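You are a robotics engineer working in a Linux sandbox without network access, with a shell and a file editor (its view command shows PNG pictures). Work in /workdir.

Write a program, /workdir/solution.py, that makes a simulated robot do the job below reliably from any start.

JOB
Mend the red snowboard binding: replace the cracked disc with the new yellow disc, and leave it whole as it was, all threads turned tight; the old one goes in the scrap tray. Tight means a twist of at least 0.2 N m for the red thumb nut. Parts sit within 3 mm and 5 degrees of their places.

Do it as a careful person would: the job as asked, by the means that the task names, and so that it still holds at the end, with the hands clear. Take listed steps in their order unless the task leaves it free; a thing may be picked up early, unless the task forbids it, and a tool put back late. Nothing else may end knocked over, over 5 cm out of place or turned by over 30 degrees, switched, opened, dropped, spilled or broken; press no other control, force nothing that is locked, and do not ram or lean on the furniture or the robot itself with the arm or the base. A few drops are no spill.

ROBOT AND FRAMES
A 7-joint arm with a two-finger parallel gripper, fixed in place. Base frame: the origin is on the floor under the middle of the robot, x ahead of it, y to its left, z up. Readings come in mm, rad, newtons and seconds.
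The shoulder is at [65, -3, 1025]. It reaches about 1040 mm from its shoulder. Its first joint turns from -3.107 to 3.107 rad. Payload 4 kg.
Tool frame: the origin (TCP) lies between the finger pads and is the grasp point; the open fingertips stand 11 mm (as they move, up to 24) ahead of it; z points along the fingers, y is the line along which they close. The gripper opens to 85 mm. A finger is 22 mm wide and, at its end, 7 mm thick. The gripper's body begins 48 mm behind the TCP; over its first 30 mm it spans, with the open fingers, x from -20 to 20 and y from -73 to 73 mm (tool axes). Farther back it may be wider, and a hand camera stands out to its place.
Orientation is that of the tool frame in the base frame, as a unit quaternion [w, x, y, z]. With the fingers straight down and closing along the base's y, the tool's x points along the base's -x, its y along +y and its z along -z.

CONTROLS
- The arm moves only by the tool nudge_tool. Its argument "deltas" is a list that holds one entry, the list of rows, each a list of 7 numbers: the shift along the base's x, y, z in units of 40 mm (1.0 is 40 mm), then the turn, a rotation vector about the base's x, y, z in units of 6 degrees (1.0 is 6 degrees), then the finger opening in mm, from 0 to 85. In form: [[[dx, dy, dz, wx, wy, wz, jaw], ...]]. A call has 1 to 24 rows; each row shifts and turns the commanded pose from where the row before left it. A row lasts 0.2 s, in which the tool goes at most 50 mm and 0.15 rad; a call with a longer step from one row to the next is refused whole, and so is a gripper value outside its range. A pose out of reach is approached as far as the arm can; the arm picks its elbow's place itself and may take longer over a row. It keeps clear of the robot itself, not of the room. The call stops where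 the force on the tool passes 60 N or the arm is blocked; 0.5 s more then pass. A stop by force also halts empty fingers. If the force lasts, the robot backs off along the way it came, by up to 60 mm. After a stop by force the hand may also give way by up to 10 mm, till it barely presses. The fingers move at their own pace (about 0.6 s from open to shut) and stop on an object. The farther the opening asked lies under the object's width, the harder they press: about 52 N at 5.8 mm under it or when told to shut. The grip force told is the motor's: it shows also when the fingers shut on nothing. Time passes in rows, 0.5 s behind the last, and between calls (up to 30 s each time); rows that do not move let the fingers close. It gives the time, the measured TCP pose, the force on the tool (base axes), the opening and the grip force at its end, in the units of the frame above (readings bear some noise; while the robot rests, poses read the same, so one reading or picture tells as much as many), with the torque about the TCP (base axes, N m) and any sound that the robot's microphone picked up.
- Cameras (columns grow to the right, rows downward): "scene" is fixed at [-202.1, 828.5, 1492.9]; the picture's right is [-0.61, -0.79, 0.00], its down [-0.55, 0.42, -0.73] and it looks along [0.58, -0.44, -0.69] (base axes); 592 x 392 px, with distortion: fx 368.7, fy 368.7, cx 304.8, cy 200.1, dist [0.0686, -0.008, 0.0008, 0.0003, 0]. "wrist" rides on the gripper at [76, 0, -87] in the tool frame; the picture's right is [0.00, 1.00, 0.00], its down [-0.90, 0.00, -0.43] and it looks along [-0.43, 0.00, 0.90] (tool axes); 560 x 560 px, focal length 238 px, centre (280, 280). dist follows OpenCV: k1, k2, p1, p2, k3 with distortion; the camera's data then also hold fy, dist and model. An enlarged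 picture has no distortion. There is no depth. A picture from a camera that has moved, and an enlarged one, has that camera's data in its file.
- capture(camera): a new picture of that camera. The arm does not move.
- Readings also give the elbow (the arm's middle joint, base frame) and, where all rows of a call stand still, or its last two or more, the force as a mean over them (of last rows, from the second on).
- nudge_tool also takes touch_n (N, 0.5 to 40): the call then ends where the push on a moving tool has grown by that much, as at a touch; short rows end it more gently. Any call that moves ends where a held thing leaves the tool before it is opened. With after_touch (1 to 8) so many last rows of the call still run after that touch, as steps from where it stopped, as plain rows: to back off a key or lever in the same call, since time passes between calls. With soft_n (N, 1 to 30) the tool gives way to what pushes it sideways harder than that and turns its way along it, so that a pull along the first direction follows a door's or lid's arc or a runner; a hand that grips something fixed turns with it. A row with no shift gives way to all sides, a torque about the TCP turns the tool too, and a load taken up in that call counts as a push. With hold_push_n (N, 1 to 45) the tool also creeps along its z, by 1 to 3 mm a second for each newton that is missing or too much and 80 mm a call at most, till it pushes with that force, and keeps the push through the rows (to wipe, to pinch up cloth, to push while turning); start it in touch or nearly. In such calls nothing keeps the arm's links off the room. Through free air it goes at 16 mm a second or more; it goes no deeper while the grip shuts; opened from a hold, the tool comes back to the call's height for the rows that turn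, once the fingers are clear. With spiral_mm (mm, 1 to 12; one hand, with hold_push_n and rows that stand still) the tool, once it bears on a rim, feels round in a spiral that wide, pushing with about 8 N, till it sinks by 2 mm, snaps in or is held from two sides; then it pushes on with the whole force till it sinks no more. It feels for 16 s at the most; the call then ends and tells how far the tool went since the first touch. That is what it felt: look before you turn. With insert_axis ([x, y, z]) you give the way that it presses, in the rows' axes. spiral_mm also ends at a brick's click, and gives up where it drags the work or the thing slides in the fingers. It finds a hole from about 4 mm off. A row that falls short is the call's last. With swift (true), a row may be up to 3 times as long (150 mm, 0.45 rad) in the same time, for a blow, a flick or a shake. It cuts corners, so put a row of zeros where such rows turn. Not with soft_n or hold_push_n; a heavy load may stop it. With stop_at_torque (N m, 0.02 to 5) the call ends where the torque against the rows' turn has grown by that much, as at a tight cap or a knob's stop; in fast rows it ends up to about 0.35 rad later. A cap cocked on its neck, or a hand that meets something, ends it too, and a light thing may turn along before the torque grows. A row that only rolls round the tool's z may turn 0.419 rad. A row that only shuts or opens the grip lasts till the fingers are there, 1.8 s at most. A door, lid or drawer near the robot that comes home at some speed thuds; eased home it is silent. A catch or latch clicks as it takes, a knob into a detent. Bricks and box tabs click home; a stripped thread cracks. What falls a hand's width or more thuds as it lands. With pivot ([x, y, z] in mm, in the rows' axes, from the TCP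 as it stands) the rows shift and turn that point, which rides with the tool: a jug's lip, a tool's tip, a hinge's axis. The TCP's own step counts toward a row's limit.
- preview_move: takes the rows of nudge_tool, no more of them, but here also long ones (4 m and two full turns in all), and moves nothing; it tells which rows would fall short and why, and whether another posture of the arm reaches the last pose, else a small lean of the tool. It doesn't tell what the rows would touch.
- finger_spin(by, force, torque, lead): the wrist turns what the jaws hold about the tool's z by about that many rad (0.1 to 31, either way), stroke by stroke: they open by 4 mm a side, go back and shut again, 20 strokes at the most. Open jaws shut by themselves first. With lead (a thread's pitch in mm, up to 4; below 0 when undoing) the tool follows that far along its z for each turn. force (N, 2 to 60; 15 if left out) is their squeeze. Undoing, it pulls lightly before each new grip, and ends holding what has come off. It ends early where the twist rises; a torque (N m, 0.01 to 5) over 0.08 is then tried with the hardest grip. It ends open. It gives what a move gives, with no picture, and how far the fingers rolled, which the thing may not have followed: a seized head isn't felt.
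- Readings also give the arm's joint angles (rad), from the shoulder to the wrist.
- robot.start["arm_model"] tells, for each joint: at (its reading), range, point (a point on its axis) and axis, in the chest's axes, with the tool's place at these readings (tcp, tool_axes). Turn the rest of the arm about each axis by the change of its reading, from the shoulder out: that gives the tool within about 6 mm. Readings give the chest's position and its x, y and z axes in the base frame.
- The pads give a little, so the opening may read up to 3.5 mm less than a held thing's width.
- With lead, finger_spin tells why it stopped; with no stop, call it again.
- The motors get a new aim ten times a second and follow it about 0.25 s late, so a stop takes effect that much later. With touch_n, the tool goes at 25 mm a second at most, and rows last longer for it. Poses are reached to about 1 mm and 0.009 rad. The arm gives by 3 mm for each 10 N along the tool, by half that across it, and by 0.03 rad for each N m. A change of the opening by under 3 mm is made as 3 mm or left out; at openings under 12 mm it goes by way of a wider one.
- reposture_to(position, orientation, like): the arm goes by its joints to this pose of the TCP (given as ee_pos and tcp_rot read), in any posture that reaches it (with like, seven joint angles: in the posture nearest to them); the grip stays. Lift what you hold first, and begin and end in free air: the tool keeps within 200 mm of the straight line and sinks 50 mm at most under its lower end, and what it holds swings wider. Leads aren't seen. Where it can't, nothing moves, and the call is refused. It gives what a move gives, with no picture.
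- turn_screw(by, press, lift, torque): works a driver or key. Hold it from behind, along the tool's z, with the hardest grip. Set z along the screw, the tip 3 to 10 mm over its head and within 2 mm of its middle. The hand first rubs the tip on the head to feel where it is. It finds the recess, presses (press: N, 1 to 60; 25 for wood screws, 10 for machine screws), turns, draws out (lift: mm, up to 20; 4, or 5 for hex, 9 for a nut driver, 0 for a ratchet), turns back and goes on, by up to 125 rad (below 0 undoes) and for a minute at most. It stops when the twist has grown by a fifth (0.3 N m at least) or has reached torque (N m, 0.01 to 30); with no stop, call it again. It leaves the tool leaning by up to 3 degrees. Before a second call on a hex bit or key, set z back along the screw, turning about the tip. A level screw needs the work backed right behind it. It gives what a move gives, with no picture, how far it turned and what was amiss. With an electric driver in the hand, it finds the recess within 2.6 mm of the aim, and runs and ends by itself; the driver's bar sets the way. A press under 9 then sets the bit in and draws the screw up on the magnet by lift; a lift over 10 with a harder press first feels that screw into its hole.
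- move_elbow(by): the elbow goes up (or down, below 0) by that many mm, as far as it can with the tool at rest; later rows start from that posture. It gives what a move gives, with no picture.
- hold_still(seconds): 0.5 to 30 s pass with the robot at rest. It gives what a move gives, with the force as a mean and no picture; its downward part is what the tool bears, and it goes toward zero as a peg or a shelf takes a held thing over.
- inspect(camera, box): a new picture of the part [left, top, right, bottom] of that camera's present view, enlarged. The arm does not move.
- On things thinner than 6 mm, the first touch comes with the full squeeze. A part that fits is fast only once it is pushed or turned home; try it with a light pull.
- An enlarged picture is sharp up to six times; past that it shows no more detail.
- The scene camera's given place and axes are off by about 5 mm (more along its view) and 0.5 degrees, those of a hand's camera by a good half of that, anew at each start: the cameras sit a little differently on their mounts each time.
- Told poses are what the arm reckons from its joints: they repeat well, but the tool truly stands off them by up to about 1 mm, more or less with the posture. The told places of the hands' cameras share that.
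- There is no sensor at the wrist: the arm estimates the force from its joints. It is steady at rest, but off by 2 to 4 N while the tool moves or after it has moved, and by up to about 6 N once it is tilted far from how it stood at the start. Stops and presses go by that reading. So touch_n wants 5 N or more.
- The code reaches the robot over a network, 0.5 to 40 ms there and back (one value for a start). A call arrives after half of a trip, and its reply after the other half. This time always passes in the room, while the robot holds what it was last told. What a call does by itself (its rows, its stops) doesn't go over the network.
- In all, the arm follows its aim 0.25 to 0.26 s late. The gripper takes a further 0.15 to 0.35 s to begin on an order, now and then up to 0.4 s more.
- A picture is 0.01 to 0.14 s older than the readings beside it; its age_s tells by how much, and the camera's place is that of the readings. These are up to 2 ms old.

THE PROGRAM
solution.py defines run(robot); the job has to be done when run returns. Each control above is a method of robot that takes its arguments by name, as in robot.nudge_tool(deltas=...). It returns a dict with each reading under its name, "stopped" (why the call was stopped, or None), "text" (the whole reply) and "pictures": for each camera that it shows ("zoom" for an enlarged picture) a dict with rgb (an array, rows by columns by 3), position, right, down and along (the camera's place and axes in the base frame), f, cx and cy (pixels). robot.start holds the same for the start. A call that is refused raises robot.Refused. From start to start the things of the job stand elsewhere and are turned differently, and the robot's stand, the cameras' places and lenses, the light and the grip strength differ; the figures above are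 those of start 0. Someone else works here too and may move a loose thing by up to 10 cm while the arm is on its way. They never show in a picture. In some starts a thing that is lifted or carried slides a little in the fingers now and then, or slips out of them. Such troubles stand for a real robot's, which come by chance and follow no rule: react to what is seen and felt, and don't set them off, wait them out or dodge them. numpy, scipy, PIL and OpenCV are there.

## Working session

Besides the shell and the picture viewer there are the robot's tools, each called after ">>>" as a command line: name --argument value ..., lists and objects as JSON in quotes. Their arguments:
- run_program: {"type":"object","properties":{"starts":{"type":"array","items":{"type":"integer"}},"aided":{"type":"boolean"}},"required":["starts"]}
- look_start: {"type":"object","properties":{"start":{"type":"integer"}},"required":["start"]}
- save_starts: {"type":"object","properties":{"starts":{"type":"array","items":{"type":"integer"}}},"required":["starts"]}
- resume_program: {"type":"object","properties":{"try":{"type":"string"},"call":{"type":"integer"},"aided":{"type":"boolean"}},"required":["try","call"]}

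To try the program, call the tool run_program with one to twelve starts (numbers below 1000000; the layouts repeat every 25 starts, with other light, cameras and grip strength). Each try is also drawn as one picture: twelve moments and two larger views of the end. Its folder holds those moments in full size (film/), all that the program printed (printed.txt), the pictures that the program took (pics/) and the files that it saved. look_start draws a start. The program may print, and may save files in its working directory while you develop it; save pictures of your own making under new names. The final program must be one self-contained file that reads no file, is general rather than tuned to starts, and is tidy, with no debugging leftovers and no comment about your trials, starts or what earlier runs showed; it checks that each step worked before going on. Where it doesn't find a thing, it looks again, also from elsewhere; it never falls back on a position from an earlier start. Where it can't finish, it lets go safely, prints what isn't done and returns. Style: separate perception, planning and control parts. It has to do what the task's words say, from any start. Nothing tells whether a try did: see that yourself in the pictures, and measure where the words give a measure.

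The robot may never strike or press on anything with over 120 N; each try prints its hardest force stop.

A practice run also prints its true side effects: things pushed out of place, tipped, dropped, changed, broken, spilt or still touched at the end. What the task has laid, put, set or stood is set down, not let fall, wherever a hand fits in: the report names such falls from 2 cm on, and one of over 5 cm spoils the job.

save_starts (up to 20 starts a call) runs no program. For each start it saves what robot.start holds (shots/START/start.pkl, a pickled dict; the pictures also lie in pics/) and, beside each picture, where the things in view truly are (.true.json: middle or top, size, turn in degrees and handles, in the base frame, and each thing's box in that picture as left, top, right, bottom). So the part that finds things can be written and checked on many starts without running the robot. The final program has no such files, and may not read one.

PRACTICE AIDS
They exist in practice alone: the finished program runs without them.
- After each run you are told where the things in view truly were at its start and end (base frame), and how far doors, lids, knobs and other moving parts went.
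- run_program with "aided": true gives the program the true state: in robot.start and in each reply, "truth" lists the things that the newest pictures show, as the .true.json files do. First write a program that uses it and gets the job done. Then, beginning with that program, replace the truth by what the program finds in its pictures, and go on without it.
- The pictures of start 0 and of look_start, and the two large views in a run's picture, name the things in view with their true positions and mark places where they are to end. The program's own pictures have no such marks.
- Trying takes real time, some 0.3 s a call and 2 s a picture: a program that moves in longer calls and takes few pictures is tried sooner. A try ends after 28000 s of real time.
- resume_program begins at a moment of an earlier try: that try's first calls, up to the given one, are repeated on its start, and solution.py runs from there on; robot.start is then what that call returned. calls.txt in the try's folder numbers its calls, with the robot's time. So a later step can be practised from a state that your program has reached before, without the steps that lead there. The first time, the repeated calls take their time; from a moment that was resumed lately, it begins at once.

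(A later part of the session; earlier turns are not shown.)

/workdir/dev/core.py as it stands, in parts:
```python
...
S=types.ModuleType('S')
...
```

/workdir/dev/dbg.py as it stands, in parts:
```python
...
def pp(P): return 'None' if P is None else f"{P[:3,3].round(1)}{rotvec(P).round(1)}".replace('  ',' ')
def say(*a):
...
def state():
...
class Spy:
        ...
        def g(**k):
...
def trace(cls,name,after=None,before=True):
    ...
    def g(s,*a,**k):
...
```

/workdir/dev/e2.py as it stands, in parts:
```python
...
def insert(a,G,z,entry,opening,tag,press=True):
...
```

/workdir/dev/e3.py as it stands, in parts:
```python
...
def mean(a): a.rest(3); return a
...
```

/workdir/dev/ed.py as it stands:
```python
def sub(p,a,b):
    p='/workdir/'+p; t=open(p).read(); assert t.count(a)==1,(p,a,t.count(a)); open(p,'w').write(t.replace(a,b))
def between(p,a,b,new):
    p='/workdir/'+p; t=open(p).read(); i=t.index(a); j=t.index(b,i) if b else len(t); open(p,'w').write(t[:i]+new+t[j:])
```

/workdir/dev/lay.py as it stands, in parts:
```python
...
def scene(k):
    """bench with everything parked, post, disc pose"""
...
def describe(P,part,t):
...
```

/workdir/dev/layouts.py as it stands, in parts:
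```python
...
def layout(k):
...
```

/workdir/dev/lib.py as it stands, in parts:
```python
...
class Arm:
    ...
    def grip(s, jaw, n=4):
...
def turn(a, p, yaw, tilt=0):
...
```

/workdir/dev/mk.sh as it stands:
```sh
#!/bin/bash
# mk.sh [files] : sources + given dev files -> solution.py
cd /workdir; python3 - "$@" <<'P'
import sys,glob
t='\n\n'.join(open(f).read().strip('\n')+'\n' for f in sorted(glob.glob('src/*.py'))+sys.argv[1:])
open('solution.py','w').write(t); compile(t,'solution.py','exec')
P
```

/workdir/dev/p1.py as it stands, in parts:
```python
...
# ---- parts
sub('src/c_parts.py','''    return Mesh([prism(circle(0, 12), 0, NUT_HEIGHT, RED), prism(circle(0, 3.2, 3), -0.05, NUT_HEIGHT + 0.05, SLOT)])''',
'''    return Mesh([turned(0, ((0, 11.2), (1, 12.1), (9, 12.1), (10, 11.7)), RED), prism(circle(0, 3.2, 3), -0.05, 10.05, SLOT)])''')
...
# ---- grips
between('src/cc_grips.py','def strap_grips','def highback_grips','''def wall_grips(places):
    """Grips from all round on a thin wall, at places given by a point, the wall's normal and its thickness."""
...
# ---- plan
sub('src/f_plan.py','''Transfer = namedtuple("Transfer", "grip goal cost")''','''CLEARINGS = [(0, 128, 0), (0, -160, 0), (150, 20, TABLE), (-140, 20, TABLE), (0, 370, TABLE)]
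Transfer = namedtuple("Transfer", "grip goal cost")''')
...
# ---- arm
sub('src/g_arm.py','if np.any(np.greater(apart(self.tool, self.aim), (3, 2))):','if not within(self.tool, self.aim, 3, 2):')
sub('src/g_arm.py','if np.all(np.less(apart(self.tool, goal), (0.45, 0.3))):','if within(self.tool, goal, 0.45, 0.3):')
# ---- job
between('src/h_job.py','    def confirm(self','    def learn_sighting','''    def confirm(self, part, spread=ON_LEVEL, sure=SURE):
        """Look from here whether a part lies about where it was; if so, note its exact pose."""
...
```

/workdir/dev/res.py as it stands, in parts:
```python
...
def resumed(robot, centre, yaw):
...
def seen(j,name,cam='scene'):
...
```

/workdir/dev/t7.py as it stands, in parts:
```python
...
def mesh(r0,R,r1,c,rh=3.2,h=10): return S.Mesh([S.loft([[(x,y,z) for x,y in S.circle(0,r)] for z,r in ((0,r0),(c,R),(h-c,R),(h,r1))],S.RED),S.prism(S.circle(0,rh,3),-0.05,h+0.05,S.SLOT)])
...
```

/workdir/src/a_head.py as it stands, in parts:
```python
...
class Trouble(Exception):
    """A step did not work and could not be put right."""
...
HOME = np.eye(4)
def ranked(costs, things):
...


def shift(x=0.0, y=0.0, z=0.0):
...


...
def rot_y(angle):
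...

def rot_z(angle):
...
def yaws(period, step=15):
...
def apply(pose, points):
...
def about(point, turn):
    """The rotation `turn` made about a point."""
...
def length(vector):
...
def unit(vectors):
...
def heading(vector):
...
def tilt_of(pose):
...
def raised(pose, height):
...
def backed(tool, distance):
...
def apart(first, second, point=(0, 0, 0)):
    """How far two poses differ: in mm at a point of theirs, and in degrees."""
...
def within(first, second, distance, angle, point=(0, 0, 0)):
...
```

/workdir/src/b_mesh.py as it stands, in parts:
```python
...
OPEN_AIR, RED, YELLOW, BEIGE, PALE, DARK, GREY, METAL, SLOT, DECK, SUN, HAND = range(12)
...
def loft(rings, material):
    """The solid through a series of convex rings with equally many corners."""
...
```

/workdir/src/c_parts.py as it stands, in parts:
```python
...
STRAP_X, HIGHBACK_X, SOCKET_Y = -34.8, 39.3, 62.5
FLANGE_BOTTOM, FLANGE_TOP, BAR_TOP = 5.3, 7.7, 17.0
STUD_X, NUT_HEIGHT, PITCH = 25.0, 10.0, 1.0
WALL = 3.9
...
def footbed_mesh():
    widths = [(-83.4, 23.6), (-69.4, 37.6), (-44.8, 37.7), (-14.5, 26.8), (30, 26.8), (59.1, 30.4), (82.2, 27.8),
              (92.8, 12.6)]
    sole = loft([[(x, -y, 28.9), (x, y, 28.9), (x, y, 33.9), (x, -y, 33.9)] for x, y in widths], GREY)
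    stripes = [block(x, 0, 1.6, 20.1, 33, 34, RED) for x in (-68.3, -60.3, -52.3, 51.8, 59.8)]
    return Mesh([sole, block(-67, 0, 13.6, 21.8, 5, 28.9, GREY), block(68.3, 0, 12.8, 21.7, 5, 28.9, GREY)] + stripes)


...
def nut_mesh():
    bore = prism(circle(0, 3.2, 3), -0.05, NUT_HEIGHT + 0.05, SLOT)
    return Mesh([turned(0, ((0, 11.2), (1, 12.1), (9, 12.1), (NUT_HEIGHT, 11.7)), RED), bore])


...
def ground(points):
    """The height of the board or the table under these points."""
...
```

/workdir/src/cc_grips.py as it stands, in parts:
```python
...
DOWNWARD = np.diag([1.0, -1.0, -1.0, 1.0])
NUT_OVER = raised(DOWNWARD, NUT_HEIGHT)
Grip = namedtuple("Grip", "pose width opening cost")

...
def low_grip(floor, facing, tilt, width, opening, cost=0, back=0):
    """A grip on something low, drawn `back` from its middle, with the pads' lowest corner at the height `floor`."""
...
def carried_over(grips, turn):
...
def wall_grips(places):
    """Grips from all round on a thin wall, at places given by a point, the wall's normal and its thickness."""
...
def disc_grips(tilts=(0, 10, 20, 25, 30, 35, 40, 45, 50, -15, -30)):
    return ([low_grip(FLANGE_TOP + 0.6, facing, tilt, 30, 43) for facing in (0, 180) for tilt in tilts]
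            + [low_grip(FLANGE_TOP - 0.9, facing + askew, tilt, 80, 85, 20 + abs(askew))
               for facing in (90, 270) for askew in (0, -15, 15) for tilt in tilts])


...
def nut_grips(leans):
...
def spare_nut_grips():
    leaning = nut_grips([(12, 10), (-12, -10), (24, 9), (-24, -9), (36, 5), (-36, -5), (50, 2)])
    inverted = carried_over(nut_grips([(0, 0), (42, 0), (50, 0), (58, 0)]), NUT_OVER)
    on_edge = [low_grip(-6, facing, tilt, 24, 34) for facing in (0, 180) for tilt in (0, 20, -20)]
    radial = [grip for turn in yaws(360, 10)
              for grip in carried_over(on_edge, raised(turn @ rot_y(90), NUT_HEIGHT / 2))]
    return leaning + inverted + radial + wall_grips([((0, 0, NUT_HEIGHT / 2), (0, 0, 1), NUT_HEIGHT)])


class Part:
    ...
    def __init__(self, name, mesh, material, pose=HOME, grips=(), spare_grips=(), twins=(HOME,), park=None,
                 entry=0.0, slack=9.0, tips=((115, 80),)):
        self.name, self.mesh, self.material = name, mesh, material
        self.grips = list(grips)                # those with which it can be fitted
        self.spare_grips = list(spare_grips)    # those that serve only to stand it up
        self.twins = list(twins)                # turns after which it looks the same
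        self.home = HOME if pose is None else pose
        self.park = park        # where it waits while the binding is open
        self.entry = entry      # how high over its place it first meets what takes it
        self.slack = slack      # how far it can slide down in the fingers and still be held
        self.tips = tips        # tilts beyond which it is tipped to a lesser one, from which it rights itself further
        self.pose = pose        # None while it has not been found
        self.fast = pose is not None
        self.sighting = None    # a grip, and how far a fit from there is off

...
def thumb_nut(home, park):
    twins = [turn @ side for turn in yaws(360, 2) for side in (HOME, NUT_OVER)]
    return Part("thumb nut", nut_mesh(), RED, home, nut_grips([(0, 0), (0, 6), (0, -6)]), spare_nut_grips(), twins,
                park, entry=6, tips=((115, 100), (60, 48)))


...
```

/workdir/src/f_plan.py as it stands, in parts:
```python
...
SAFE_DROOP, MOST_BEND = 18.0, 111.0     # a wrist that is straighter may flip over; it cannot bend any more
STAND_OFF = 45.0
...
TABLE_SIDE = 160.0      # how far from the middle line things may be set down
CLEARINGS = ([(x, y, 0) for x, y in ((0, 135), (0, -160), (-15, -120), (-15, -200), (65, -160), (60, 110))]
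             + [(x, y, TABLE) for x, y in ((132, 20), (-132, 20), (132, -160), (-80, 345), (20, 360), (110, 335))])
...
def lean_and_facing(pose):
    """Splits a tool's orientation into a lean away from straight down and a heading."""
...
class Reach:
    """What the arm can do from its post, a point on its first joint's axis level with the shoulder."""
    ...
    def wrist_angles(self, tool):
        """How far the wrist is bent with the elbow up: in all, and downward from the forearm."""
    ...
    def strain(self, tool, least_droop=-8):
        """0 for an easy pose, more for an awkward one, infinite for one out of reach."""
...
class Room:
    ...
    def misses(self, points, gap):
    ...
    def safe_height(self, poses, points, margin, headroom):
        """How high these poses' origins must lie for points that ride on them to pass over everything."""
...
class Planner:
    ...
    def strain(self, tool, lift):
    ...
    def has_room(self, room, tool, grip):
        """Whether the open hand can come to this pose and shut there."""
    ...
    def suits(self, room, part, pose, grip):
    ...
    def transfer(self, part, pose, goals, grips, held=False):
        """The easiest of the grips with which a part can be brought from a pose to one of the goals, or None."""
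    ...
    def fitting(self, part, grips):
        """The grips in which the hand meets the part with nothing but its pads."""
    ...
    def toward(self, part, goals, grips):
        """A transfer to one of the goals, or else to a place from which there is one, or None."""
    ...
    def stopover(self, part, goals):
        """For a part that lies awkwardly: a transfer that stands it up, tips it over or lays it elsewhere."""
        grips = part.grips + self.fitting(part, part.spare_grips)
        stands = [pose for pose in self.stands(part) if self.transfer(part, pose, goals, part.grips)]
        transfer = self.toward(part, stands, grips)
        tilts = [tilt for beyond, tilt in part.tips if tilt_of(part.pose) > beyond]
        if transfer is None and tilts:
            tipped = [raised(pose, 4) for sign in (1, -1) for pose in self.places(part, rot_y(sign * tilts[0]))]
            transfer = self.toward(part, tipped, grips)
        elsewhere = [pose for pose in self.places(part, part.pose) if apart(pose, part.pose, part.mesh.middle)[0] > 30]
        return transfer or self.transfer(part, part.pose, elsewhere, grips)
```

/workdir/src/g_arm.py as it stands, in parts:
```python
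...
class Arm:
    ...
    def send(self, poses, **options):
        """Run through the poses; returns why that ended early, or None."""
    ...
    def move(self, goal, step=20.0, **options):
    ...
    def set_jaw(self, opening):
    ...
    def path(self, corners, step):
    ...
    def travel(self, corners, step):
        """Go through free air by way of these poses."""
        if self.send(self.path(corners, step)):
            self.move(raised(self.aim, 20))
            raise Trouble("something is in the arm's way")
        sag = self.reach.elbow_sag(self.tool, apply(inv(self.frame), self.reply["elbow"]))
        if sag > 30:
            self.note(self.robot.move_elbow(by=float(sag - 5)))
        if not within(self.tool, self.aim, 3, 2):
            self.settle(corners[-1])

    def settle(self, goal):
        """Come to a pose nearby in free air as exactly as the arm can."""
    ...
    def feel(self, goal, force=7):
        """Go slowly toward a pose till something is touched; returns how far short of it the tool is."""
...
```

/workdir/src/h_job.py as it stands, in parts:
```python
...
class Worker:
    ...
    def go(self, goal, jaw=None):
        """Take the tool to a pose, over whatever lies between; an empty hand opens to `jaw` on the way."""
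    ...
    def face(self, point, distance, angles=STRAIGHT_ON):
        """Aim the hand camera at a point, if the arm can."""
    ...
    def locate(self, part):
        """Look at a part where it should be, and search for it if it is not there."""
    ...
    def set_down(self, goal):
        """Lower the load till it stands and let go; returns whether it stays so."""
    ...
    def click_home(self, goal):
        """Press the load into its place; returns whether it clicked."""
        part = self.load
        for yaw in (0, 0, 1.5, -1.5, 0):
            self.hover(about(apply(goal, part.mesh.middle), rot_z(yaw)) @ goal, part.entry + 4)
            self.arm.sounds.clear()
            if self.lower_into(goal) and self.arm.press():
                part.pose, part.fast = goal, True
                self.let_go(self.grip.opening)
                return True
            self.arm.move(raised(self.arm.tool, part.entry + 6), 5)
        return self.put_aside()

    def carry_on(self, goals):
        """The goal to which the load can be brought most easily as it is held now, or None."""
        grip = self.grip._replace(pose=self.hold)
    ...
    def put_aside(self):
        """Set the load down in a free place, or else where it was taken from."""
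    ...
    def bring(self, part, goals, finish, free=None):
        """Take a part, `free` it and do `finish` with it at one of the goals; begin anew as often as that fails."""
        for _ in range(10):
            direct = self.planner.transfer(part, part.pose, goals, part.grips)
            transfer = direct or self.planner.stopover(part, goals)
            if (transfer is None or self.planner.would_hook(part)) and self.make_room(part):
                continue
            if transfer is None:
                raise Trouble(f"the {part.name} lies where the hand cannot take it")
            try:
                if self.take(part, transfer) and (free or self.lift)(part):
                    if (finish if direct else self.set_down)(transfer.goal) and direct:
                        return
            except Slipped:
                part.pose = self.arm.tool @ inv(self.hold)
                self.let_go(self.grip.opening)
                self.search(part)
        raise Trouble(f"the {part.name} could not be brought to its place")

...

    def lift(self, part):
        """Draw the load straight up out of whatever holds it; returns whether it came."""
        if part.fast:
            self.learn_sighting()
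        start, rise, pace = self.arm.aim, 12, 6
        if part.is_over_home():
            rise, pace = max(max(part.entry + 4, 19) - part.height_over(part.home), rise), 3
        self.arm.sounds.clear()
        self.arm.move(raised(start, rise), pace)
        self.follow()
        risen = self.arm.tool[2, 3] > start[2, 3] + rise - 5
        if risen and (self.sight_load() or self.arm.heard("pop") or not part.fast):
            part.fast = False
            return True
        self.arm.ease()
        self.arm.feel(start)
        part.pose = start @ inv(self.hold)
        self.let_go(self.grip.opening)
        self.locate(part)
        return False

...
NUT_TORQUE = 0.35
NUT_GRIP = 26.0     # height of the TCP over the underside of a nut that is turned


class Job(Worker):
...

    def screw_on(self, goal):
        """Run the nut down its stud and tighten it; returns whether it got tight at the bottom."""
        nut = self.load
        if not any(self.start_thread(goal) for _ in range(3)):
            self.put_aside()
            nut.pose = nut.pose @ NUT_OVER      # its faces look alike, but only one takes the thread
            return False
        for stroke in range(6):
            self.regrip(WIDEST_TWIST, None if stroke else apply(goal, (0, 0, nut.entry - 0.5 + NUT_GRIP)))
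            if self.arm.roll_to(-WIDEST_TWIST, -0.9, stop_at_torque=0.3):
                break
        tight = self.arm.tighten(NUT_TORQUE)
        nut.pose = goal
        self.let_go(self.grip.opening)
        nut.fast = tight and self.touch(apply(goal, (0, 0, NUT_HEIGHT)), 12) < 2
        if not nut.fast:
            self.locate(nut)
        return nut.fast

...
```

```bash
cd /workdir/dev; cat > t26.py <<'E'
from lay import *
posts=[]
for k in range(25):
    b,P,F=scene(k)
    if all(S.length(P.reach.post-q)>12 for q in posts): posts.append(P.reach.post)
b,P,F=scene(17); n=b.nuts[0]; b.new_disc.pose=S.HOME
room=P.room(n)
for site in ((10,135,28.9),(-30,135,28.9),(35,135,28.9),(0,205,3)):
    print(site)
    ok={}
    for f in range(0,360,10):
        gs=[S.low_grip(1.8,f,t,24,34) for t in (55,35,15,0,-25)]
        ok[f]=all(P.has_room(room,S.shift(*site)@g.pose,g) for g in gs)
    print(' '*14,''.join('  #' if ok[f] else '  .' for f in range(0,360,10)))
    for p in posts:
        R=S.Reach(p); row=''
        for f in range(0,360,10):
            ts=[S.shift(*site)@S.low_grip(1.8,f,t,24,34).pose for t in (55,35,15,0,-25)]; ts+= [S.backed(ts[0],45),S.raised(ts[0],20)]
            row+= f'{min(R.wrist_angles(t)[1] for t in ts):3.0f}' if ok[f] and all(R.strain(t,0)<np.inf for t in ts) else '  .'
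        print(f'{str(p[:2].round().astype(int).tolist()):14s}',row)
E
python3 t26.py
```

```text
(10, 135, 28.9)
                 #  #  #  #  #  #  #  #  #  #  #  #  #  #  #  #  #  #  #  #  #  #  #  #  #  #  #  #  #  #  #  #  #  #  #  #
[-523, 28]       .  .  .  .  .  .  1 13 24 33 41 45 39  .  .  .  .  .  .  .  .  .  .  .  .  .  . 43 43 35 26 16  4  .  .  .
[-472, -72]      .  .  .  .  .  .  .  . 10 21 31 40 45 38  .  .  .  .  .  .  .  .  .  .  .  .  .  . 41 44 37 28 18  6  .  .
[-455, -80]      .  .  .  .  .  .  .  .  8 20 30 38 44 38  .  .  .  .  .  .  .  .  .  .  .  .  .  . 38 45 38 29 19  8  .  .
[-522, 78]       .  .  .  .  .  .  7 18 29 37 44 41  .  .  .  .  .  .  .  .  .  .  .  .  .  . 40 46 39 31 21 10  .  .  .  .
[-572, -122]     .  .  .  .  .  .  .  . 13 24 33 39  .  .  .  .  .  .  .  .  .  .  .  .  .  .  .  .  . 40 38 31 22  .  .  .
[-622, -23]      .  .  .  .  .  .  .  . 24 33 39  .  .  .  .  .  .  .  .  .  .  .  .  .  .  .  .  .  . 38 32 22  .  .  .  .
[-573, -23]      .  .  .  .  .  .  . 10 21 31 39 43  .  .  .  .  .  .  .  .  .  .  .  .  .  .  .  . 43 39 31 22 11  .  .  .
[-572, -73]      .  .  .  .  .  .  .  6 17 27 36 41  .  .  .  .  .  .  .  .  .  .  .  .  .  .  .  .  . 41 35 27 16  5  .  .
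[-622, -72]      .  .  .  .  .  .  .  .  . 30 37  .  .  .  .  .  .  .  .  .  .  .  .  .  .  .  .  .  . 39 35  .  .  .  .  .
[-523, -73]      .  .  .  .  .  .  .  2 14 24 34 41 45  .  .  .  .  .  .  .  .  .  .  .  .  .  .  . 45 42 36 27 17  5  .  .
[-522, -23]      .  .  .  .  .  .  .  7 19 29 37 44 43  .  .  .  .  .  .  .  .  .  .  .  .  .  . 41 45 39 31 22 11  .  .  .
[-472, 78]       .  .  .  .  .  .  6 17 27 37 43 37 31  .  .  .  .  .  .  .  .  .  .  .  . 29 35 41 39 31 21 10  .  .  .  .
[-572, 77]       .  .  .  .  .  .  9 20 30 38 44  .  .  .  .  .  .  .  .  .  .  .  .  .  .  .  . 44 39 31 22 11  .  .  .  .
[-572, 28]       .  .  .  .  .  .  4 15 26 35 41 43  .  .  .  .  .  .  .  .  .  .  .  .  .  .  . 43 42 35 27 16  5  .  .  .
(-30, 135, 28.9)
                 #  #  #  #  #  #  #  #  #  #  #  #  #  #  #  #  #  #  #  #  #  #  #  #  #  #  #  #  #  #  #  #  #  #  #  #
[-523, 28]       .  .  .  .  .  .  . 11 22 32 40 42 36  .  .  .  .  .  .  .  .  .  .  .  .  . 33 39 44 36 27 16  5  .  .  .
[-472, -72]      .  .  .  .  .  .  .  .  8 19 29 38 43 36 30  .  .  .  .  .  .  .  .  .  .  .  . 30 36 42 38 29 19  8  .  .
[-455, -80]      .  .  .  .  .  .  .  .  5 17 27 36 43 36 30  .  .  .  .  .  .  .  .  .  .  .  . 28 34 40 39 31 21 10  .  .
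[-522, 78]       .  .  .  .  .  .  6 17 28 37 44 38 32  .  .  .  .  .  .  .  .  .  .  .  . 30 36 42 39 31 21 10  .  .  .  .
[-572, -122]     .  .  .  .  .  .  .  . 10 21 31 38 43  .  .  .  .  .  .  .  .  .  .  .  .  .  .  .  . 43 39 31 22 11  .  .
[-622, -23]      .  .  .  .  .  .  . 11 22 31 39 42  .  .  .  .  .  .  .  .  .  .  .  .  .  .  .  . 42 39 31 22 11  .  .  .
[-573, -23]      .  .  .  .  .  .  .  8 19 29 38 44 44  .  .  .  .  .  .  .  .  .  .  .  .  .  . 42 45 39 31 22 11  .  .  .
[-572, -73]      .  .  .  .  .  .  .  3 14 25 34 41 45  .  .  .  .  .  .  .  .  .  .  .  .  .  .  . 44 42 36 27 16  5  .  .
[-622, -72]      .  .  .  .  .  .  .  7 18 28 36 41  .  .  .  .  .  .  .  .  .  .  .  .  .  .  .  .  . 41 35 27 16  5  .  .
[-523, -73]      .  .  .  .  .  .  .  . 11 22 32 40 45 39  .  .  .  .  .  .  .  .  .  .  .  .  .  . 42 44 37 28 17  6  .  .
[-522, -23]      .  .  .  .  .  .  .  5 16 27 36 43 40 34  .  .  .  .  .  .  .  .  .  .  .  .  . 37 43 40 32 22 11  .  .  .
[-472, 78]       .  .  .  .  .  .  5 16 27 36 41 34 28 22  .  .  .  .  .  .  .  .  .  .  . 25 31 38 40 31 21 10  .  .  .  .
[-572, 77]       .  .  .  .  .  .  7 19 29 37 44 42  .  .  .  .  .  .  .  .  .  .  .  .  .  . 41 45 39 31 21 10  .  .  .  .
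[-572, 28]       .  .  .  .  .  .  1 13 24 33 41 46  .  .  .  .  .  .  .  .  .  .  .  .  .  .  . 44 43 35 26 16  4  .  .  .
(35, 135, 28.9)
                 #  #  #  #  #  #  #  #  #  #  #  #  #  #  #  #  #  #  #  #  #  #  #  #  #  #  #  #  #  #  #  #  #  #  #  #
[-523, 28]       .  .  .  .  .  .  2 14 25 34 41 46  .  .  .  .  .  .  .  .  .  .  .  .  .  .  . 46 42 35 26 16  4  .  .  .
[-472, -72]      .  .  .  .  .  .  .  . 12 23 32 40 46 40  .  .  .  .  .  .  .  .  .  .  .  .  .  . 43 43 36 27 17  5  .  .
[-455, -80]      .  .  .  .  .  .  .  . 10 21 31 39 46 39  .  .  .  .  .  .  .  .  .  .  .  .  .  . 41 44 37 28 18  7  .  .
[-522, 78]       .  .  .  .  .  .  8 19 29 38 44 43  .  .  .  .  .  .  .  .  .  .  .  .  .  . 42 45 39 31 21 10  .  .  .  .
[-572, -122]     .  .  .  .  .  .  .  .  .  . 34 39  .  .  .  .  .  .  .  .  .  .  .  .  .  .  .  .  .  . 38 31  .  .  .  .
[-622, -23]      .  .  .  .  .  .  .  .  . 34 38  .  .  .  .  .  .  .  .  .  .  .  .  .  .  .  .  .  . 38  .  .  .  .  .  .
[-573, -23]      .  .  .  .  .  .  . 12 23 32 39 40  .  .  .  .  .  .  .  .  .  .  .  .  .  .  .  . 41 38 31 22 11  .  .  .
[-572, -73]      .  .  .  .  .  .  .  . 19 29 37 40  .  .  .  .  .  .  .  .  .  .  .  .  .  .  .  .  . 40 35 27 17  .  .  .
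[-622, -72]      .  .  .  .  .  .  .  .  .  . 38  .  .  .  .  .  .  .  .  .  .  .  .  .  .  .  .  .  .  .  .  .  .  .  .  .
[-523, -73]      .  .  .  .  .  .  .  4 15 26 35 41 43  .  .  .  .  .  .  .  .  .  .  .  .  .  .  . 43 42 35 27 16  5  .  .
[-522, -23]      .  .  .  .  .  .  .  9 20 30 38 44 43  .  .  .  .  .  .  .  .  .  .  .  .  .  .  . 44 39 31 22 11  .  .  .
[-472, 78]       .  .  .  .  .  .  6 18 28 37 44 39 33  .  .  .  .  .  .  .  .  .  .  .  .  . 37 44 39 31 21 10  .  .  .  .
[-572, 77]       .  .  .  .  .  . 10 21 31 38 43  .  .  .  .  .  .  .  .  .  .  .  .  .  .  .  . 43 39 32 22 11  .  .  .  .
[-572, 28]       .  .  .  .  .  .  5 17 27 35 41  .  .  .  .  .  .  .  .  .  .  .  .  .  .  .  .  . 41 35 27 17  5  .  .  .
(0, 205, 3)
                 .  .  .  .  .  .  .  .  .  .  .  .  .  .  .  .  .  .  .  .  .  .  .  .  .  .  .  .  .  .  .  .  .  .  .  .
[-523, 28]       .  .  .  .  .  .  .  .  .  .  .  .  .  .  .  .  .  .  .  .  .  .  .  .  .  .  .  .  .  .  .  .  .  .  .  .
[-472, -72]      .  .  .  .  .  .  .  .  .  .  .  .  .  .  .  .  .  .  .  .  .  .  .  .  .  .  .  .  .  .  .  .  .  .  .  .
[-455, -80]      .  .  .  .  .  .  .  .  .  .  .  .  .  .  .  .  .  .  .  .  .  .  .  .  .  .  .  .  .  .  .  .  .  .  .  .
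[-522, 78]       .  .  .  .  .  .  .  .  .  .  .  .  .  .  .  .  .  .  .  .  .  .  .  .  .  .  .  .  .  .  .  .  .  .  .  .
[-572, -122]     .  .  .  .  .  .  .  .  .  .  .  .  .  .  .  .  .  .  .  .  .  .  .  .  .  .  .  .  .  .  .  .  .  .  .  .
[-622, -23]      .  .  .  .  .  .  .  .  .  .  .  .  .  .  .  .  .  .  .  .  .  .  .  .  .  .  .  .  .  .  .  .  .  .  .  .
[-573, -23]      .  .  .  .  .  .  .  .  .  .  .  .  .  .  .  .  .  .  .  .  .  .  .  .  .  .  .  .  .  .  .  .  .  .  .  .
[-572, -73]      .  .  .  .  .  .  .  .  .  .  .  .  .  .  .  .  .  .  .  .  .  .  .  .  .  .  .  .  .  .  .  .  .  .  .  .
[-622, -72]      .  .  .  .  .  .  .  .  .  .  .  .  .  .  .  .  .  .  .  .  .  .  .  .  .  .  .  .  .  .  .  .  .  .  .  .
[-523, -73]      .  .  .  .  .  .  .  .  .  .  .  .  .  .  .  .  .  .  .  .  .  .  .  .  .  .  .  .  .  .  .  .  .  .  .  .
[-522, -23]      .  .  .  .  .  .  .  .  .  .  .  .  .  .  .  .  .  .  .  .  .  .  .  .  .  .  .  .  .  .  .  .  .  .  .  .
[-472, 78]       .  .  .  .  .  .  .  .  .  .  .  .  .  .  .  .  .  .  .  .  .  .  .  .  .  .  .  .  .  .  .  .  .  .  .  .
[-572, 77]       .  .  .  .  .  .  .  .  .  .  .  .  .  .  .  .  .  .  .  .  .  .  .  .  .  .  .  .  .  .  .  .  .  .  .  .
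[-572, 28]       .  .  .  .  .  .  .  .  .  .  .  .  .  .  .  .  .  .  .  .  .  .  .  .  .  .  .  .  .  .  .  .  .  .  .  .
```

```bash
cd /workdir/dev; cat > /tmp/p.py <<'E'
import sys; sys.path.insert(0,'/workdir/dev')
from ed import *
G='src/cc_grips.py'; F='src/f_plan.py'; A='src/g_arm.py'; J='src/h_job.py'
sub(G,'''            + [low_grip(FLANGE_TOP - 0.9, facing + askew, tilt, 80, 85, 20 + abs(askew))
               for facing in (90, 270) for askew in (0, -15, 15) for tilt in tilts])''',
'''            + [low_grip(FLANGE_TOP - 0.9, facing, tilt, 80, 85, 20) for facing in (90, 270) for tilt in tilts])''')
sub(G,'''    inverted = carried_over(nut_grips([(0, 0), (42, 0), (50, 0), (58, 0)]), NUT_OVER)
''','')
sub(G,'''    return leaning + inverted + radial + wall_grips([((0, 0, NUT_HEIGHT / 2), (0, 0, 1), NUT_HEIGHT)])
''','''    return leaning + radial + wall_grips([((0, 0, NUT_HEIGHT / 2), (0, 0, 1), NUT_HEIGHT)])


def rolling_grips(height, lift=0):
    """A grip on a nut with its middle at this height, swung step by step so far that the nut drops onto its next side."""
    first = low_grip(1.8, 0, 55, 24, 34)
    return [first._replace(pose=raised(about((0, 0, height), rot_y(angle)) @ first.pose, lift))
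            for angle in range(0, 81, 4)]


def presses(point):
    """Ways to set the shut fingers on a point."""
    return carried_over([low_grip(0, facing, tilt, 0, 0) for facing in range(0, 360, 15)
                         for tilt in (0, 10, 20, 30, 40, -15, -30)], shift(*point))
''')
sub(G,"slack=9.0, tips=((115, 80),)):","slack=9.0, tip=(115, 80)):")
sub(G,"        self.tips = tips        # tilts beyond which it is tipped to a lesser one, from which it rights itself further",
      "        self.tip = tip          # a tilt beyond which it is tipped to a lesser one, and left to right itself further")
sub(G,"park, entry=6, tips=((115, 100), (60, 48)))","park, entry=6, tip=(60, 48))")
sub(G,"NUT_OVER = raised(DOWNWARD, NUT_HEIGHT)\n","")
sub(G,"for side in (HOME, NUT_OVER)]","for side in (HOME, raised(DOWNWARD, NUT_HEIGHT))]")
between(F,'''        transfer = self.toward(part, stands, grips)
''',None,'''        transfers = [self.toward(part, stands, grips)]
        if tilt_of(part.pose) > part.tip[0]:
            tipped = [raised(pose, 4) for sign in (1, -1) for pose in self.places(part, rot_y(sign * part.tip[1]))]
            transfers.append(self.toward(part, tipped, grips))
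        easiest = min(filter(None, transfers), key=lambda transfer: transfer.cost, default=None)
        elsewhere = [pose for pose in self.places(part, part.pose) if apart(pose, part.pose, part.mesh.middle)[0] > 30]
        return easiest or self.transfer(part, part.pose, elsewhere, grips)

    def slides(self, part):
        """Shifts by which a part can be drawn over what it lies on, the shortest first."""
        room, points = self.room(part), apply(raised(part.pose, 3), part.mesh.cloud)
        level, free = points[:, 2].min() - 10, yaws(360, 15)
        for distance in range(10, 101, 10):
            free = [turn for turn in free if room.misses(points + distance * turn[:3, 0], min(distance / 12, 2.5))]
            for offset in (distance * turn[:3, 0] for turn in free):
                middle = part.middle + offset
                if (ground(np.array([middle]))[0] >= min(level, 0)
                        and abs(middle[0]) < max(TABLE_SIDE - part.mesh.radius, abs(part.middle[0]))):
                    yield shift(*offset)

    def pull(self, part):
        """For a part that no grip suits: a tool pose that presses on it, and a shift to where one does; or None."""
        room, points = self.room(part), apply(part.pose, part.mesh.cloud)
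        grips = part.grips + self.fitting(part, part.spare_grips)
        tops = sorted(presses(points[points[:, 2] > points[:, 2].max() - 1].mean(0)),
                      key=lambda top: top.cost / 5 + self.strain(top.pose, 20))
        for choice in (part.grips, grips):
            for slide in self.slides(part):
                short = shift(*slide[:3, 3] - 15 * unit(slide[:3, 3]))
                if any(all(self.suits(room, part, end @ part.pose, grip) for end in (short, slide)) for grip in choice):
                    for top in tops:
                        if all(self.suits(room, part, end, top) for end in (HOME, short, slide)):
                            return top.pose, slide
        return None

    def rolling_place(self, nut):
        """Where the hand can swing over a nut most easily, if it can be on top of the footbed; or None."""
        room, grips = self.room(nut), rolling_grips(NUT_HEIGHT / 2)[:1] + rolling_grips(NUT_HEIGHT / 2, 9)[5::5]
        for site in [apply(self.bench.footbed.pose, (-10, 0, FOOTBED_TOP))] + CLEARINGS:
            places = [shift(*site) @ turn for turn in yaws(360, 10)]
            strains = [max(self.reach.strain(place @ grip.pose, SAFE_DROOP) for grip in grips) for place in places]
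            for strain, place in ranked(strains, places):
                if strain < np.inf and all(self.suits(room, nut, place, grip) for grip in grips):
                    return place
        return None
''')
sub('src/c_parts.py',"FLANGE_BOTTOM, FLANGE_TOP, BAR_TOP = 5.3, 7.7, 17.0","FLANGE_BOTTOM, FLANGE_TOP, BAR_TOP, FOOTBED_TOP = 5.3, 7.7, 17.0, 33.9")
sub('src/c_parts.py',"    sole = loft([[(x, -y, 28.9), (x, y, 28.9), (x, y, 33.9), (x, -y, 33.9)] for x, y in widths], GREY)",
 "    sole = loft([[(x, -y, 28.9), (x, y, 28.9), (x, y, FOOTBED_TOP), (x, -y, FOOTBED_TOP)] for x, y in widths], GREY)")
sub(A,"by=float(sag - 5)","by=float(min(sag - 5, 400))")
sub(J,'''            if transfer is None:
                raise Trouble(f"the {part.name} lies where the hand cannot take it")
''','''            if transfer is None:
                self.drag(part)
                continue
''')
sub(J,'''    def lift(self, part):
''','''    def drag(self, part):
        """Press the shut fingers on a part that the hand cannot take, and draw it to where it can."""
        self.locate(part)
        pull = None if part.fast else self.planner.pull(part)
        if pull is None:
            raise Trouble(f"the {part.name} lies where the hand cannot take it")
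        tool, slide = pull
        self.go(backed(tool, STAND_OFF), 0)
        self.arm.settle(raised(tool, 6))
        if self.arm.feel(raised(tool, -5), 5) > 2:
            self.arm.move(raised(self.arm.tool, -2.3))
            self.arm.move(slide @ self.arm.aim, 5, touch_n=20)
            part.pose = slide @ part.pose
        self.arm.move(raised(self.arm.aim, 10))
        self.locate(part)

    def lift(self, part):
''')
sub(J,'''            self.put_aside()
            nut.pose = nut.pose @ NUT_OVER      # its faces look alike, but only one takes the thread
            return False
''','''            self.turn_over()        # its faces look alike, but only one takes the thread
            return False
''')
sub(J,'''    def screw_on(self, goal):
''','''    def turn_over(self):
        """Set the nut down, roll it onto its edge and, with a new grip, on to its other face."""
        nut = self.load
        self.locate(self.bench.footbed)
        place = self.planner.rolling_place(nut)
        goal = None if place is None else self.carry_on([place @ turn for turn in yaws(360, 30)])
        if goal is None:
            self.put_aside()
        elif self.set_down(goal):
            place = shift(*(nut.pose - place)[:2, 3]) @ place
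            for height in (NUT_HEIGHT / 2, NUT_RADIUS):
                self.roll_nut([place @ grip.pose for grip in rolling_grips(height, ROLLING_LIFT)])
            self.arm.move(backed(self.arm.aim, STAND_OFF))
            self.locate(nut)

    def roll_nut(self, swing):
        """Take the nut that lies under the first pose, swing it, and swing back with the open fingers round it."""
        if not within(self.arm.aim, swing[0], 3, 2):
            self.go(swing[0], 34)
        self.arm.settle(swing[0])
        self.arm.feel(raised(swing[0], -ROLLING_LIFT), 9)
        self.arm.set_jaw(0)
        self.arm.move(swing[0], 5)
        self.arm.send(swing)
        self.arm.settle(swing[-1])
        self.arm.feel(raised(swing[-1], -ROLLING_LIFT - 2), 6)
        self.arm.set_jaw(34)
        self.arm.move(swing[-1], 5)
        self.arm.send(swing[::-1])

    def screw_on(self, goal):
''')
sub(J,"NUT_GRIP = 26.0     # height of the TCP over the underside of a nut that is turned\n","NUT_GRIP = 26.0     # height of the TCP over the underside of a nut that is turned\nROLLING_LIFT = 13.0\n")
sub('src/c_parts.py',"STUD_X, NUT_HEIGHT, PITCH = 25.0, 10.0, 1.0","STUD_X, NUT_RADIUS, NUT_HEIGHT, PITCH = 25.0, 12.1, 10.0, 1.0")
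sub('src/c_parts.py',"(1, 12.1), (9, 12.1),","(1, NUT_RADIUS), (9, NUT_RADIUS),")
E
python3 /tmp/p.py; cat > t27.py <<'E'
from lay import *
import time
G=[S.HOME,S.rot_z(180)]
for k in (17,18):
    b,P,F=scene(k); d=b.new_disc; t=time.time()
    print(k,P.transfer(d,d.pose,G,d.grips)); s=P.stopover(d,G); print('stopover',describe(P,d,s),round(time.time()-t)); t=time.time()
    r=P.pull(d); print('pull',r and (pp(r[0]),S.lean_and_facing(r[0]),r[1][:2,3]),round(time.time()-t))
    if r: d.pose=r[1]@d.pose; print(describe(P,d,P.transfer(d,d.pose,G,d.grips)))
for k in range(25):
    b,P,F=scene(k); n=b.nuts[0]; t=time.time(); p=P.rolling_place(n); print(k,p is not None and (p[:3,3],round(S.heading(p[:3,0])),[P.reach.wrist_angles(p@g.pose).round().tolist() for g in S.rolling_grips(5)[::10]]),round(time.time()-t,1))
E
python3 t27.py
```

```text
17 None
stopover NONE 2
pull ('[ 91.33 314.23  11.32] [-166.49  -44.61  -29.36]', (array([ 10.  , -17.32,   0.  ]), 29.999999999999996), array([-5.  ,  8.66])) 1
w80 ask0 tilt30 c60 [55. 46.]
18 None
stopover NONE 1
pull ('[ 70.01 332.27  11.32] [-166.49  -44.61  -29.36]', (array([ 10.  , -17.32,   0.  ]), 29.999999999999996), array([ 7.76, 28.98])) 1
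w80 ask-0 tilt25 c54 [46. 46.]
0 (array([-10. , 135. ,  28.9]), 90, [[71.0, 32.0], [49.0, 45.0], [66.0, 57.0]]) 0.3
1 (array([-10. , 135. ,  28.9]), -50, [[68.0, 29.0], [45.0, 42.0], [67.0, 57.0]]) 0.3
2 (array([-10. , 135. ,  28.9]), -50, [[68.0, 29.0], [45.0, 42.0], [67.0, 57.0]]) 0.3
3 (array([-10. , 135. ,  28.9]), 100, [[67.0, 28.0], [44.0, 40.0], [65.0, 56.0]]) 0.3
4 (array([-10. , 135. ,  28.9]), 80, [[68.0, 28.0], [46.0, 42.0], [68.0, 59.0]]) 0.3
5 (array([-10. , 135. ,  28.9]), -50, [[73.0, 31.0], [59.0, 55.0], [83.0, 67.0]]) 0.3
6 (array([-10. , 135. ,  28.9]), -60, [[74.0, 31.0], [61.0, 57.0], [86.0, 68.0]]) 0.3
7 (array([-10. , 135. ,  28.9]), 90, [[71.0, 30.0], [54.0, 51.0], [77.0, 64.0]]) 0.3
8 (array([-10. , 135. ,  28.9]), 90, [[71.0, 30.0], [54.0, 51.0], [77.0, 64.0]]) 0.3
9 (array([-10. , 135. ,  28.9]), -50, [[68.0, 29.0], [45.0, 42.0], [67.0, 57.0]]) 0.3
10 (array([-10. , 135. ,  28.9]), -50, [[68.0, 27.0], [55.0, 51.0], [82.0, 68.0]]) 0.3
11 (array([-10. , 135. ,  28.9]), -60, [[80.0, 35.0], [65.0, 61.0], [85.0, 67.0]]) 0.3
12 (array([-10. , 135. ,  28.9]), -50, [[68.0, 27.0], [55.0, 51.0], [82.0, 68.0]]) 0.3
13 (array([-10. , 135. ,  28.9]), -50, [[68.0, 27.0], [50.0, 46.0], [74.0, 63.0]]) 0.3
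14 (array([-10. , 135. ,  28.9]), 90, [[71.0, 30.0], [54.0, 51.0], [77.0, 64.0]]) 0.3
15 (array([-10. , 135. ,  28.9]), 90, [[68.0, 28.0], [48.0, 44.0], [71.0, 61.0]]) 0.3
16 (array([-10. , 135. ,  28.9]), 80, [[65.0, 27.0], [41.0, 37.0], [63.0, 55.0]]) 0.3
17 (array([-10. , 135. ,  28.9]), -60, [[80.0, 35.0], [65.0, 61.0], [85.0, 67.0]]) 0.3
18 (array([-10. , 135. ,  28.9]), -60, [[80.0, 35.0], [65.0, 61.0], [85.0, 67.0]]) 0.3
19 (array([-10. , 135. ,  28.9]), 80, [[68.0, 28.0], [46.0, 42.0], [68.0, 59.0]]) 0.3
20 (array([-10. , 135. ,  28.9]), 80, [[70.0, 29.0], [52.0, 48.0], [74.0, 63.0]]) 0.3
21 (array([-10. , 135. ,  28.9]), 100, [[67.0, 28.0], [44.0, 40.0], [65.0, 56.0]]) 0.3
22 (array([-10. , 135. ,  28.9]), -60, [[80.0, 35.0], [65.0, 61.0], [85.0, 67.0]]) 0.3
23 (array([-10. , 135. ,  28.9]), -50, [[68.0, 29.0], [45.0, 42.0], [67.0, 57.0]]) 0.3
24 (array([-10. , 135. ,  28.9]), 90, [[75.0, 34.0], [55.0, 51.0], [72.0, 60.0]]) 0.3
```

```bash
cd /workdir/dev; cat > /tmp/p.py <<'E'
import sys; sys.path.insert(0,'/workdir/dev')
from ed import *
F='src/f_plan.py'
between(F,'''    def pull(self, part):''','''    def rolling_place''','''    def pull(self, part):
        """For a part that no grip suits: a tool pose that presses on it, and a shift to where one does; or None."""
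        room, points = self.room(part), apply(part.pose, part.mesh.cloud)
        tops = sorted(presses(points[points[:, 2] > points[:, 2].max() - 1].mean(0)),
                      key=lambda top: top.cost / 5 + self.strain(top.pose, 20))
        strays = [shift(*9 * turn[:3, 0]) @ part.pose for turn in yaws(360, 90)]
        strays += [about(part.middle, rot_z(yaw)) @ part.pose for yaw in (-6, 6)]
        for grips in (part.grips, self.fitting(part, part.spare_grips)):
            for slide in self.slides(part):
                if any(all(self.suits(room, part, slide @ pose, grip) for pose in strays) for grip in grips):
                    for top in tops:
                        if all(self.suits(room, part, shift(*share * slide[:3, 3]), top) for share in (0, 0.5, 1)):
                            return top.pose, slide
        return None

''')
E
python3 /tmp/p.py; python3 t27.py | head -8
cat > t28.py <<'E'
# yellow disc moved by up to 10 cm: which means is chosen
from lay import *
import time,collections
G=[S.HOME,S.rot_z(180)]; rng=np.random.default_rng(int(sys.argv[1])); C=collections.Counter()
for k in list(range(25)):
    b,P,F=scene(k); d=b.new_disc; p0=d.pose; room=P.room(d)
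    for _ in range(6):
        while True:
            a=rng.uniform(0,360); r=rng.uniform(30,100)
            d.pose=S.shift(*S.rot_z(a)[:3,0]*r)@S.about(p0[:3,3],S.rot_z(rng.uniform(-30,30)))@p0
            pts=S.apply(S.raised(d.pose,2),d.mesh.cloud)
            if room.misses(pts,3) and room.safe_height([d.pose],d.mesh.cloud,0,0)<-25: break
        t=time.time(); how=''
        for it in range(3):
            if P.transfer(d,d.pose,G,d.grips): how+='direct'; break
            s=P.stopover(d,G)
            if s: how+='stop'+('' if s.grip.cost<55 or s.grip.width==80 and s.grip.cost<75 else 'spare'); break
            q=P.pull(d)
            if not q: how+='NONE'; break
            how+='pull '; d.pose=q[1]@d.pose
        C[how]+=1
        if how not in('direct','stop'): print(k,how,d.middle[:2].round(),'r',round(S.length((d.middle-P.reach.post)[:2])),round(time.time()-t),flush=True)
print(C)
E
(python3 t28.py 1 > /tmp/a.txt &  python3 t28.py 2 > /tmp/b.txt; wait); cat /tmp/a.txt /tmp/b.txt
```

```text
17 None
stopover NONE 2
pull ('[ 88.98 312.87  11.25] [-161.14  -43.18  -43.18]', (array([ 15.  , -25.98,   0.  ]), 29.999999999999996), array([10.  , 17.32])) 1
w30 ask0 tilt35 c55 [61. 47.]
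18 None
stopover NONE 1
pull ('[ 67.65 330.91  11.25] [-161.14  -43.18  -43.18]', (array([ 15.  , -25.98,   0.  ]), 29.999999999999996), array([30.,  0.])) 1
w80 ask-0 tilt25 c54 [47. 47.]
3 pull pull direct [101. 582.] r 864 5
5 pull direct [142. 354.] r 858 2
6 pull direct [208. 307.] r 893 2
7 pull stop [162. 434.] r 865 5
10 pull stop [178. 357.] r 865 3
12 pull direct [165. 409.] r 881 2
17 pull direct [143. 299.] r 851 2
18 pull direct [ 47. 350.] r 791 2
22 pull direct [156. 368.] r 894 2
Counter({'direct': 129, 'stop': 12, 'pull direct': 6, 'pull stop': 2, 'pull pull direct': 1})
5 NONE [220. 393.] r 945 3
6 NONE [257. 313.] r 942 4
8 pull direct [113. 326.] r 769 3
12 NONE [192. 462.] r 933 4
12 NONE [180. 518.] r 956 3
14 pull direct [194. 441.] r 896 2
Counter({'direct': 127, 'stop': 17, 'NONE': 4, 'pull direct': 2})
```

```bash
cd /workdir/dev; python3 - <<'E'
from ed import *
sub('src/cc_grips.py',"for tilt in (0, 10, 20, 30, 40, -15, -30)], shift(*point))","for tilt in (0, 10, 20, 30, 40, 50, 60, -15, -30)], shift(*point))")
E
python3 t28.py 2
cat > e8.py <<'E'

trace(Job,'roll_nut',lambda s,r,*a:say('rolled',state(),np.degrees(s.arm.reply['joint angles']).round(),[(c.round(1),t) for c,y,t in seen(s,'red thumb','wrist')]))
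def run(robot):
    j=resumed(robot,(452,494),45); a=j.arm; b=j.bench
    b.new_disc.pose=shift(48,264.5,-32.5)@rot_z(85)
    a.move(backed(a.aim,80)); n=b.nuts[0]
    for k in range(3):
        t0=a.reply['time_s']; say('FLIP',k)
        try: j.bring(n,[n.home@t for t in yaws(360,30)],lambda goal:j.turn_over() or True)
        except Trouble as e: print('trouble',e); break
        print(k,round(a.reply['time_s']-t0),[(c.round(),t) for c,y,t in seen(j,'red thumb','wrist')],pp(n.pose))
E
cd ..; dev/mk.sh dev/dbg.py dev/res.py dev/e8.py
```

```text
5 pull direct [153. 375.] r 879 2
6 pull direct [228. 321.] r 917 2
8 pull direct [113. 326.] r 769 3
12 pull pull pull  [168. 479.] r 923 6
12 pull direct [137. 476.] r 897 2
14 pull direct [194. 441.] r 896 2
Counter({'direct': 127, 'stop': 17, 'pull direct': 5, 'pull pull pull ': 1})
```

>>> resume_program --try "027_start17" --call 288 --aided true

```text
start 17: the program ran to its end; ended at 720 s after 248 calls; force stops 0; side effects: none; picture: runs/034_start17/film.png
truly, at the start (base frame, mm): red baseplate middle [452.0, 494.0, 788.0], turned -45.0 degrees; yellow disc middle [292.0, 778.0, 748.0], turned -64.0 degrees; red-striped footbed middle [452.0, 495.0, 792.0], turned -45.0 degrees; red highback middle [497.0, 540.0, 849.0], turned -45.0 degrees; red strap middle [424.0, 467.0, 829.0], turned -45.0 degrees; cracked disc middle [449.0, 491.0, 781.0], turned -45.0 degrees; bind scrap top [113.0, 721.0, 744.0], turned -45.0 degrees; blue strap middle [651.0, 240.0, 829.0], turned -45.0 degrees; blue-striped footbed middle [678.0, 268.0, 792.0], turned -45.0 degrees; green disc middle [675.0, 265.0, 781.0], turned -45.0 degrees; blue baseplate middle [678.0, 268.0, 788.0], turned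 -45.0 degrees; blue highback middle [723.0, 313.0, 849.0], turned -45.0 degrees
truly, at the end (base frame, mm): red baseplate middle [452.0, 494.0, 788.0], turned -45.0 degrees; yellow disc middle [296.0, 712.0, 748.0], turned 40.0 degrees; red thumb nut middle [347.0, 579.0, 806.0], turned 111.0 degrees; red-striped footbed middle [357.0, 591.0, 786.0], turned -45.0 degrees; red highback middle [503.0, 319.0, 815.0], turned -45.0 degrees; red strap middle [611.0, 428.0, 811.0], turned -45.0 degrees; cracked disc middle [114.0, 721.0, 752.0], turned -15.0 degrees; bind scrap top [113.0, 721.0, 744.0], turned -45.0 degrees; scrap tray middle [113.0, 721.0, 752.0], turned -45.0 degrees; leaflet middle [570.0, 831.0, 873.0], turned -45.0 degrees; blue strap middle [651.0, 240.0, 829.0], turned -45.0 degrees
0 97 [(array([   1., -185.,    5.]), 0), (array([-10., 134.,  34.]), 180)] [ -9.4 135.  29.8][-0. -0.1 30.6]
1 87 [(array([   1., -185.,    5.]), 0), (array([-10., 136.,  34.]), 0)] [ -9.9 136.1 29.7][-0.1 -0. 30.4]
2 83 [(array([   1., -185.,    5.]), 0), (array([-10., 134.,  34.]), 180)] [ -9.6 134.8 29.7][ 0. -0.1 29.1]
```

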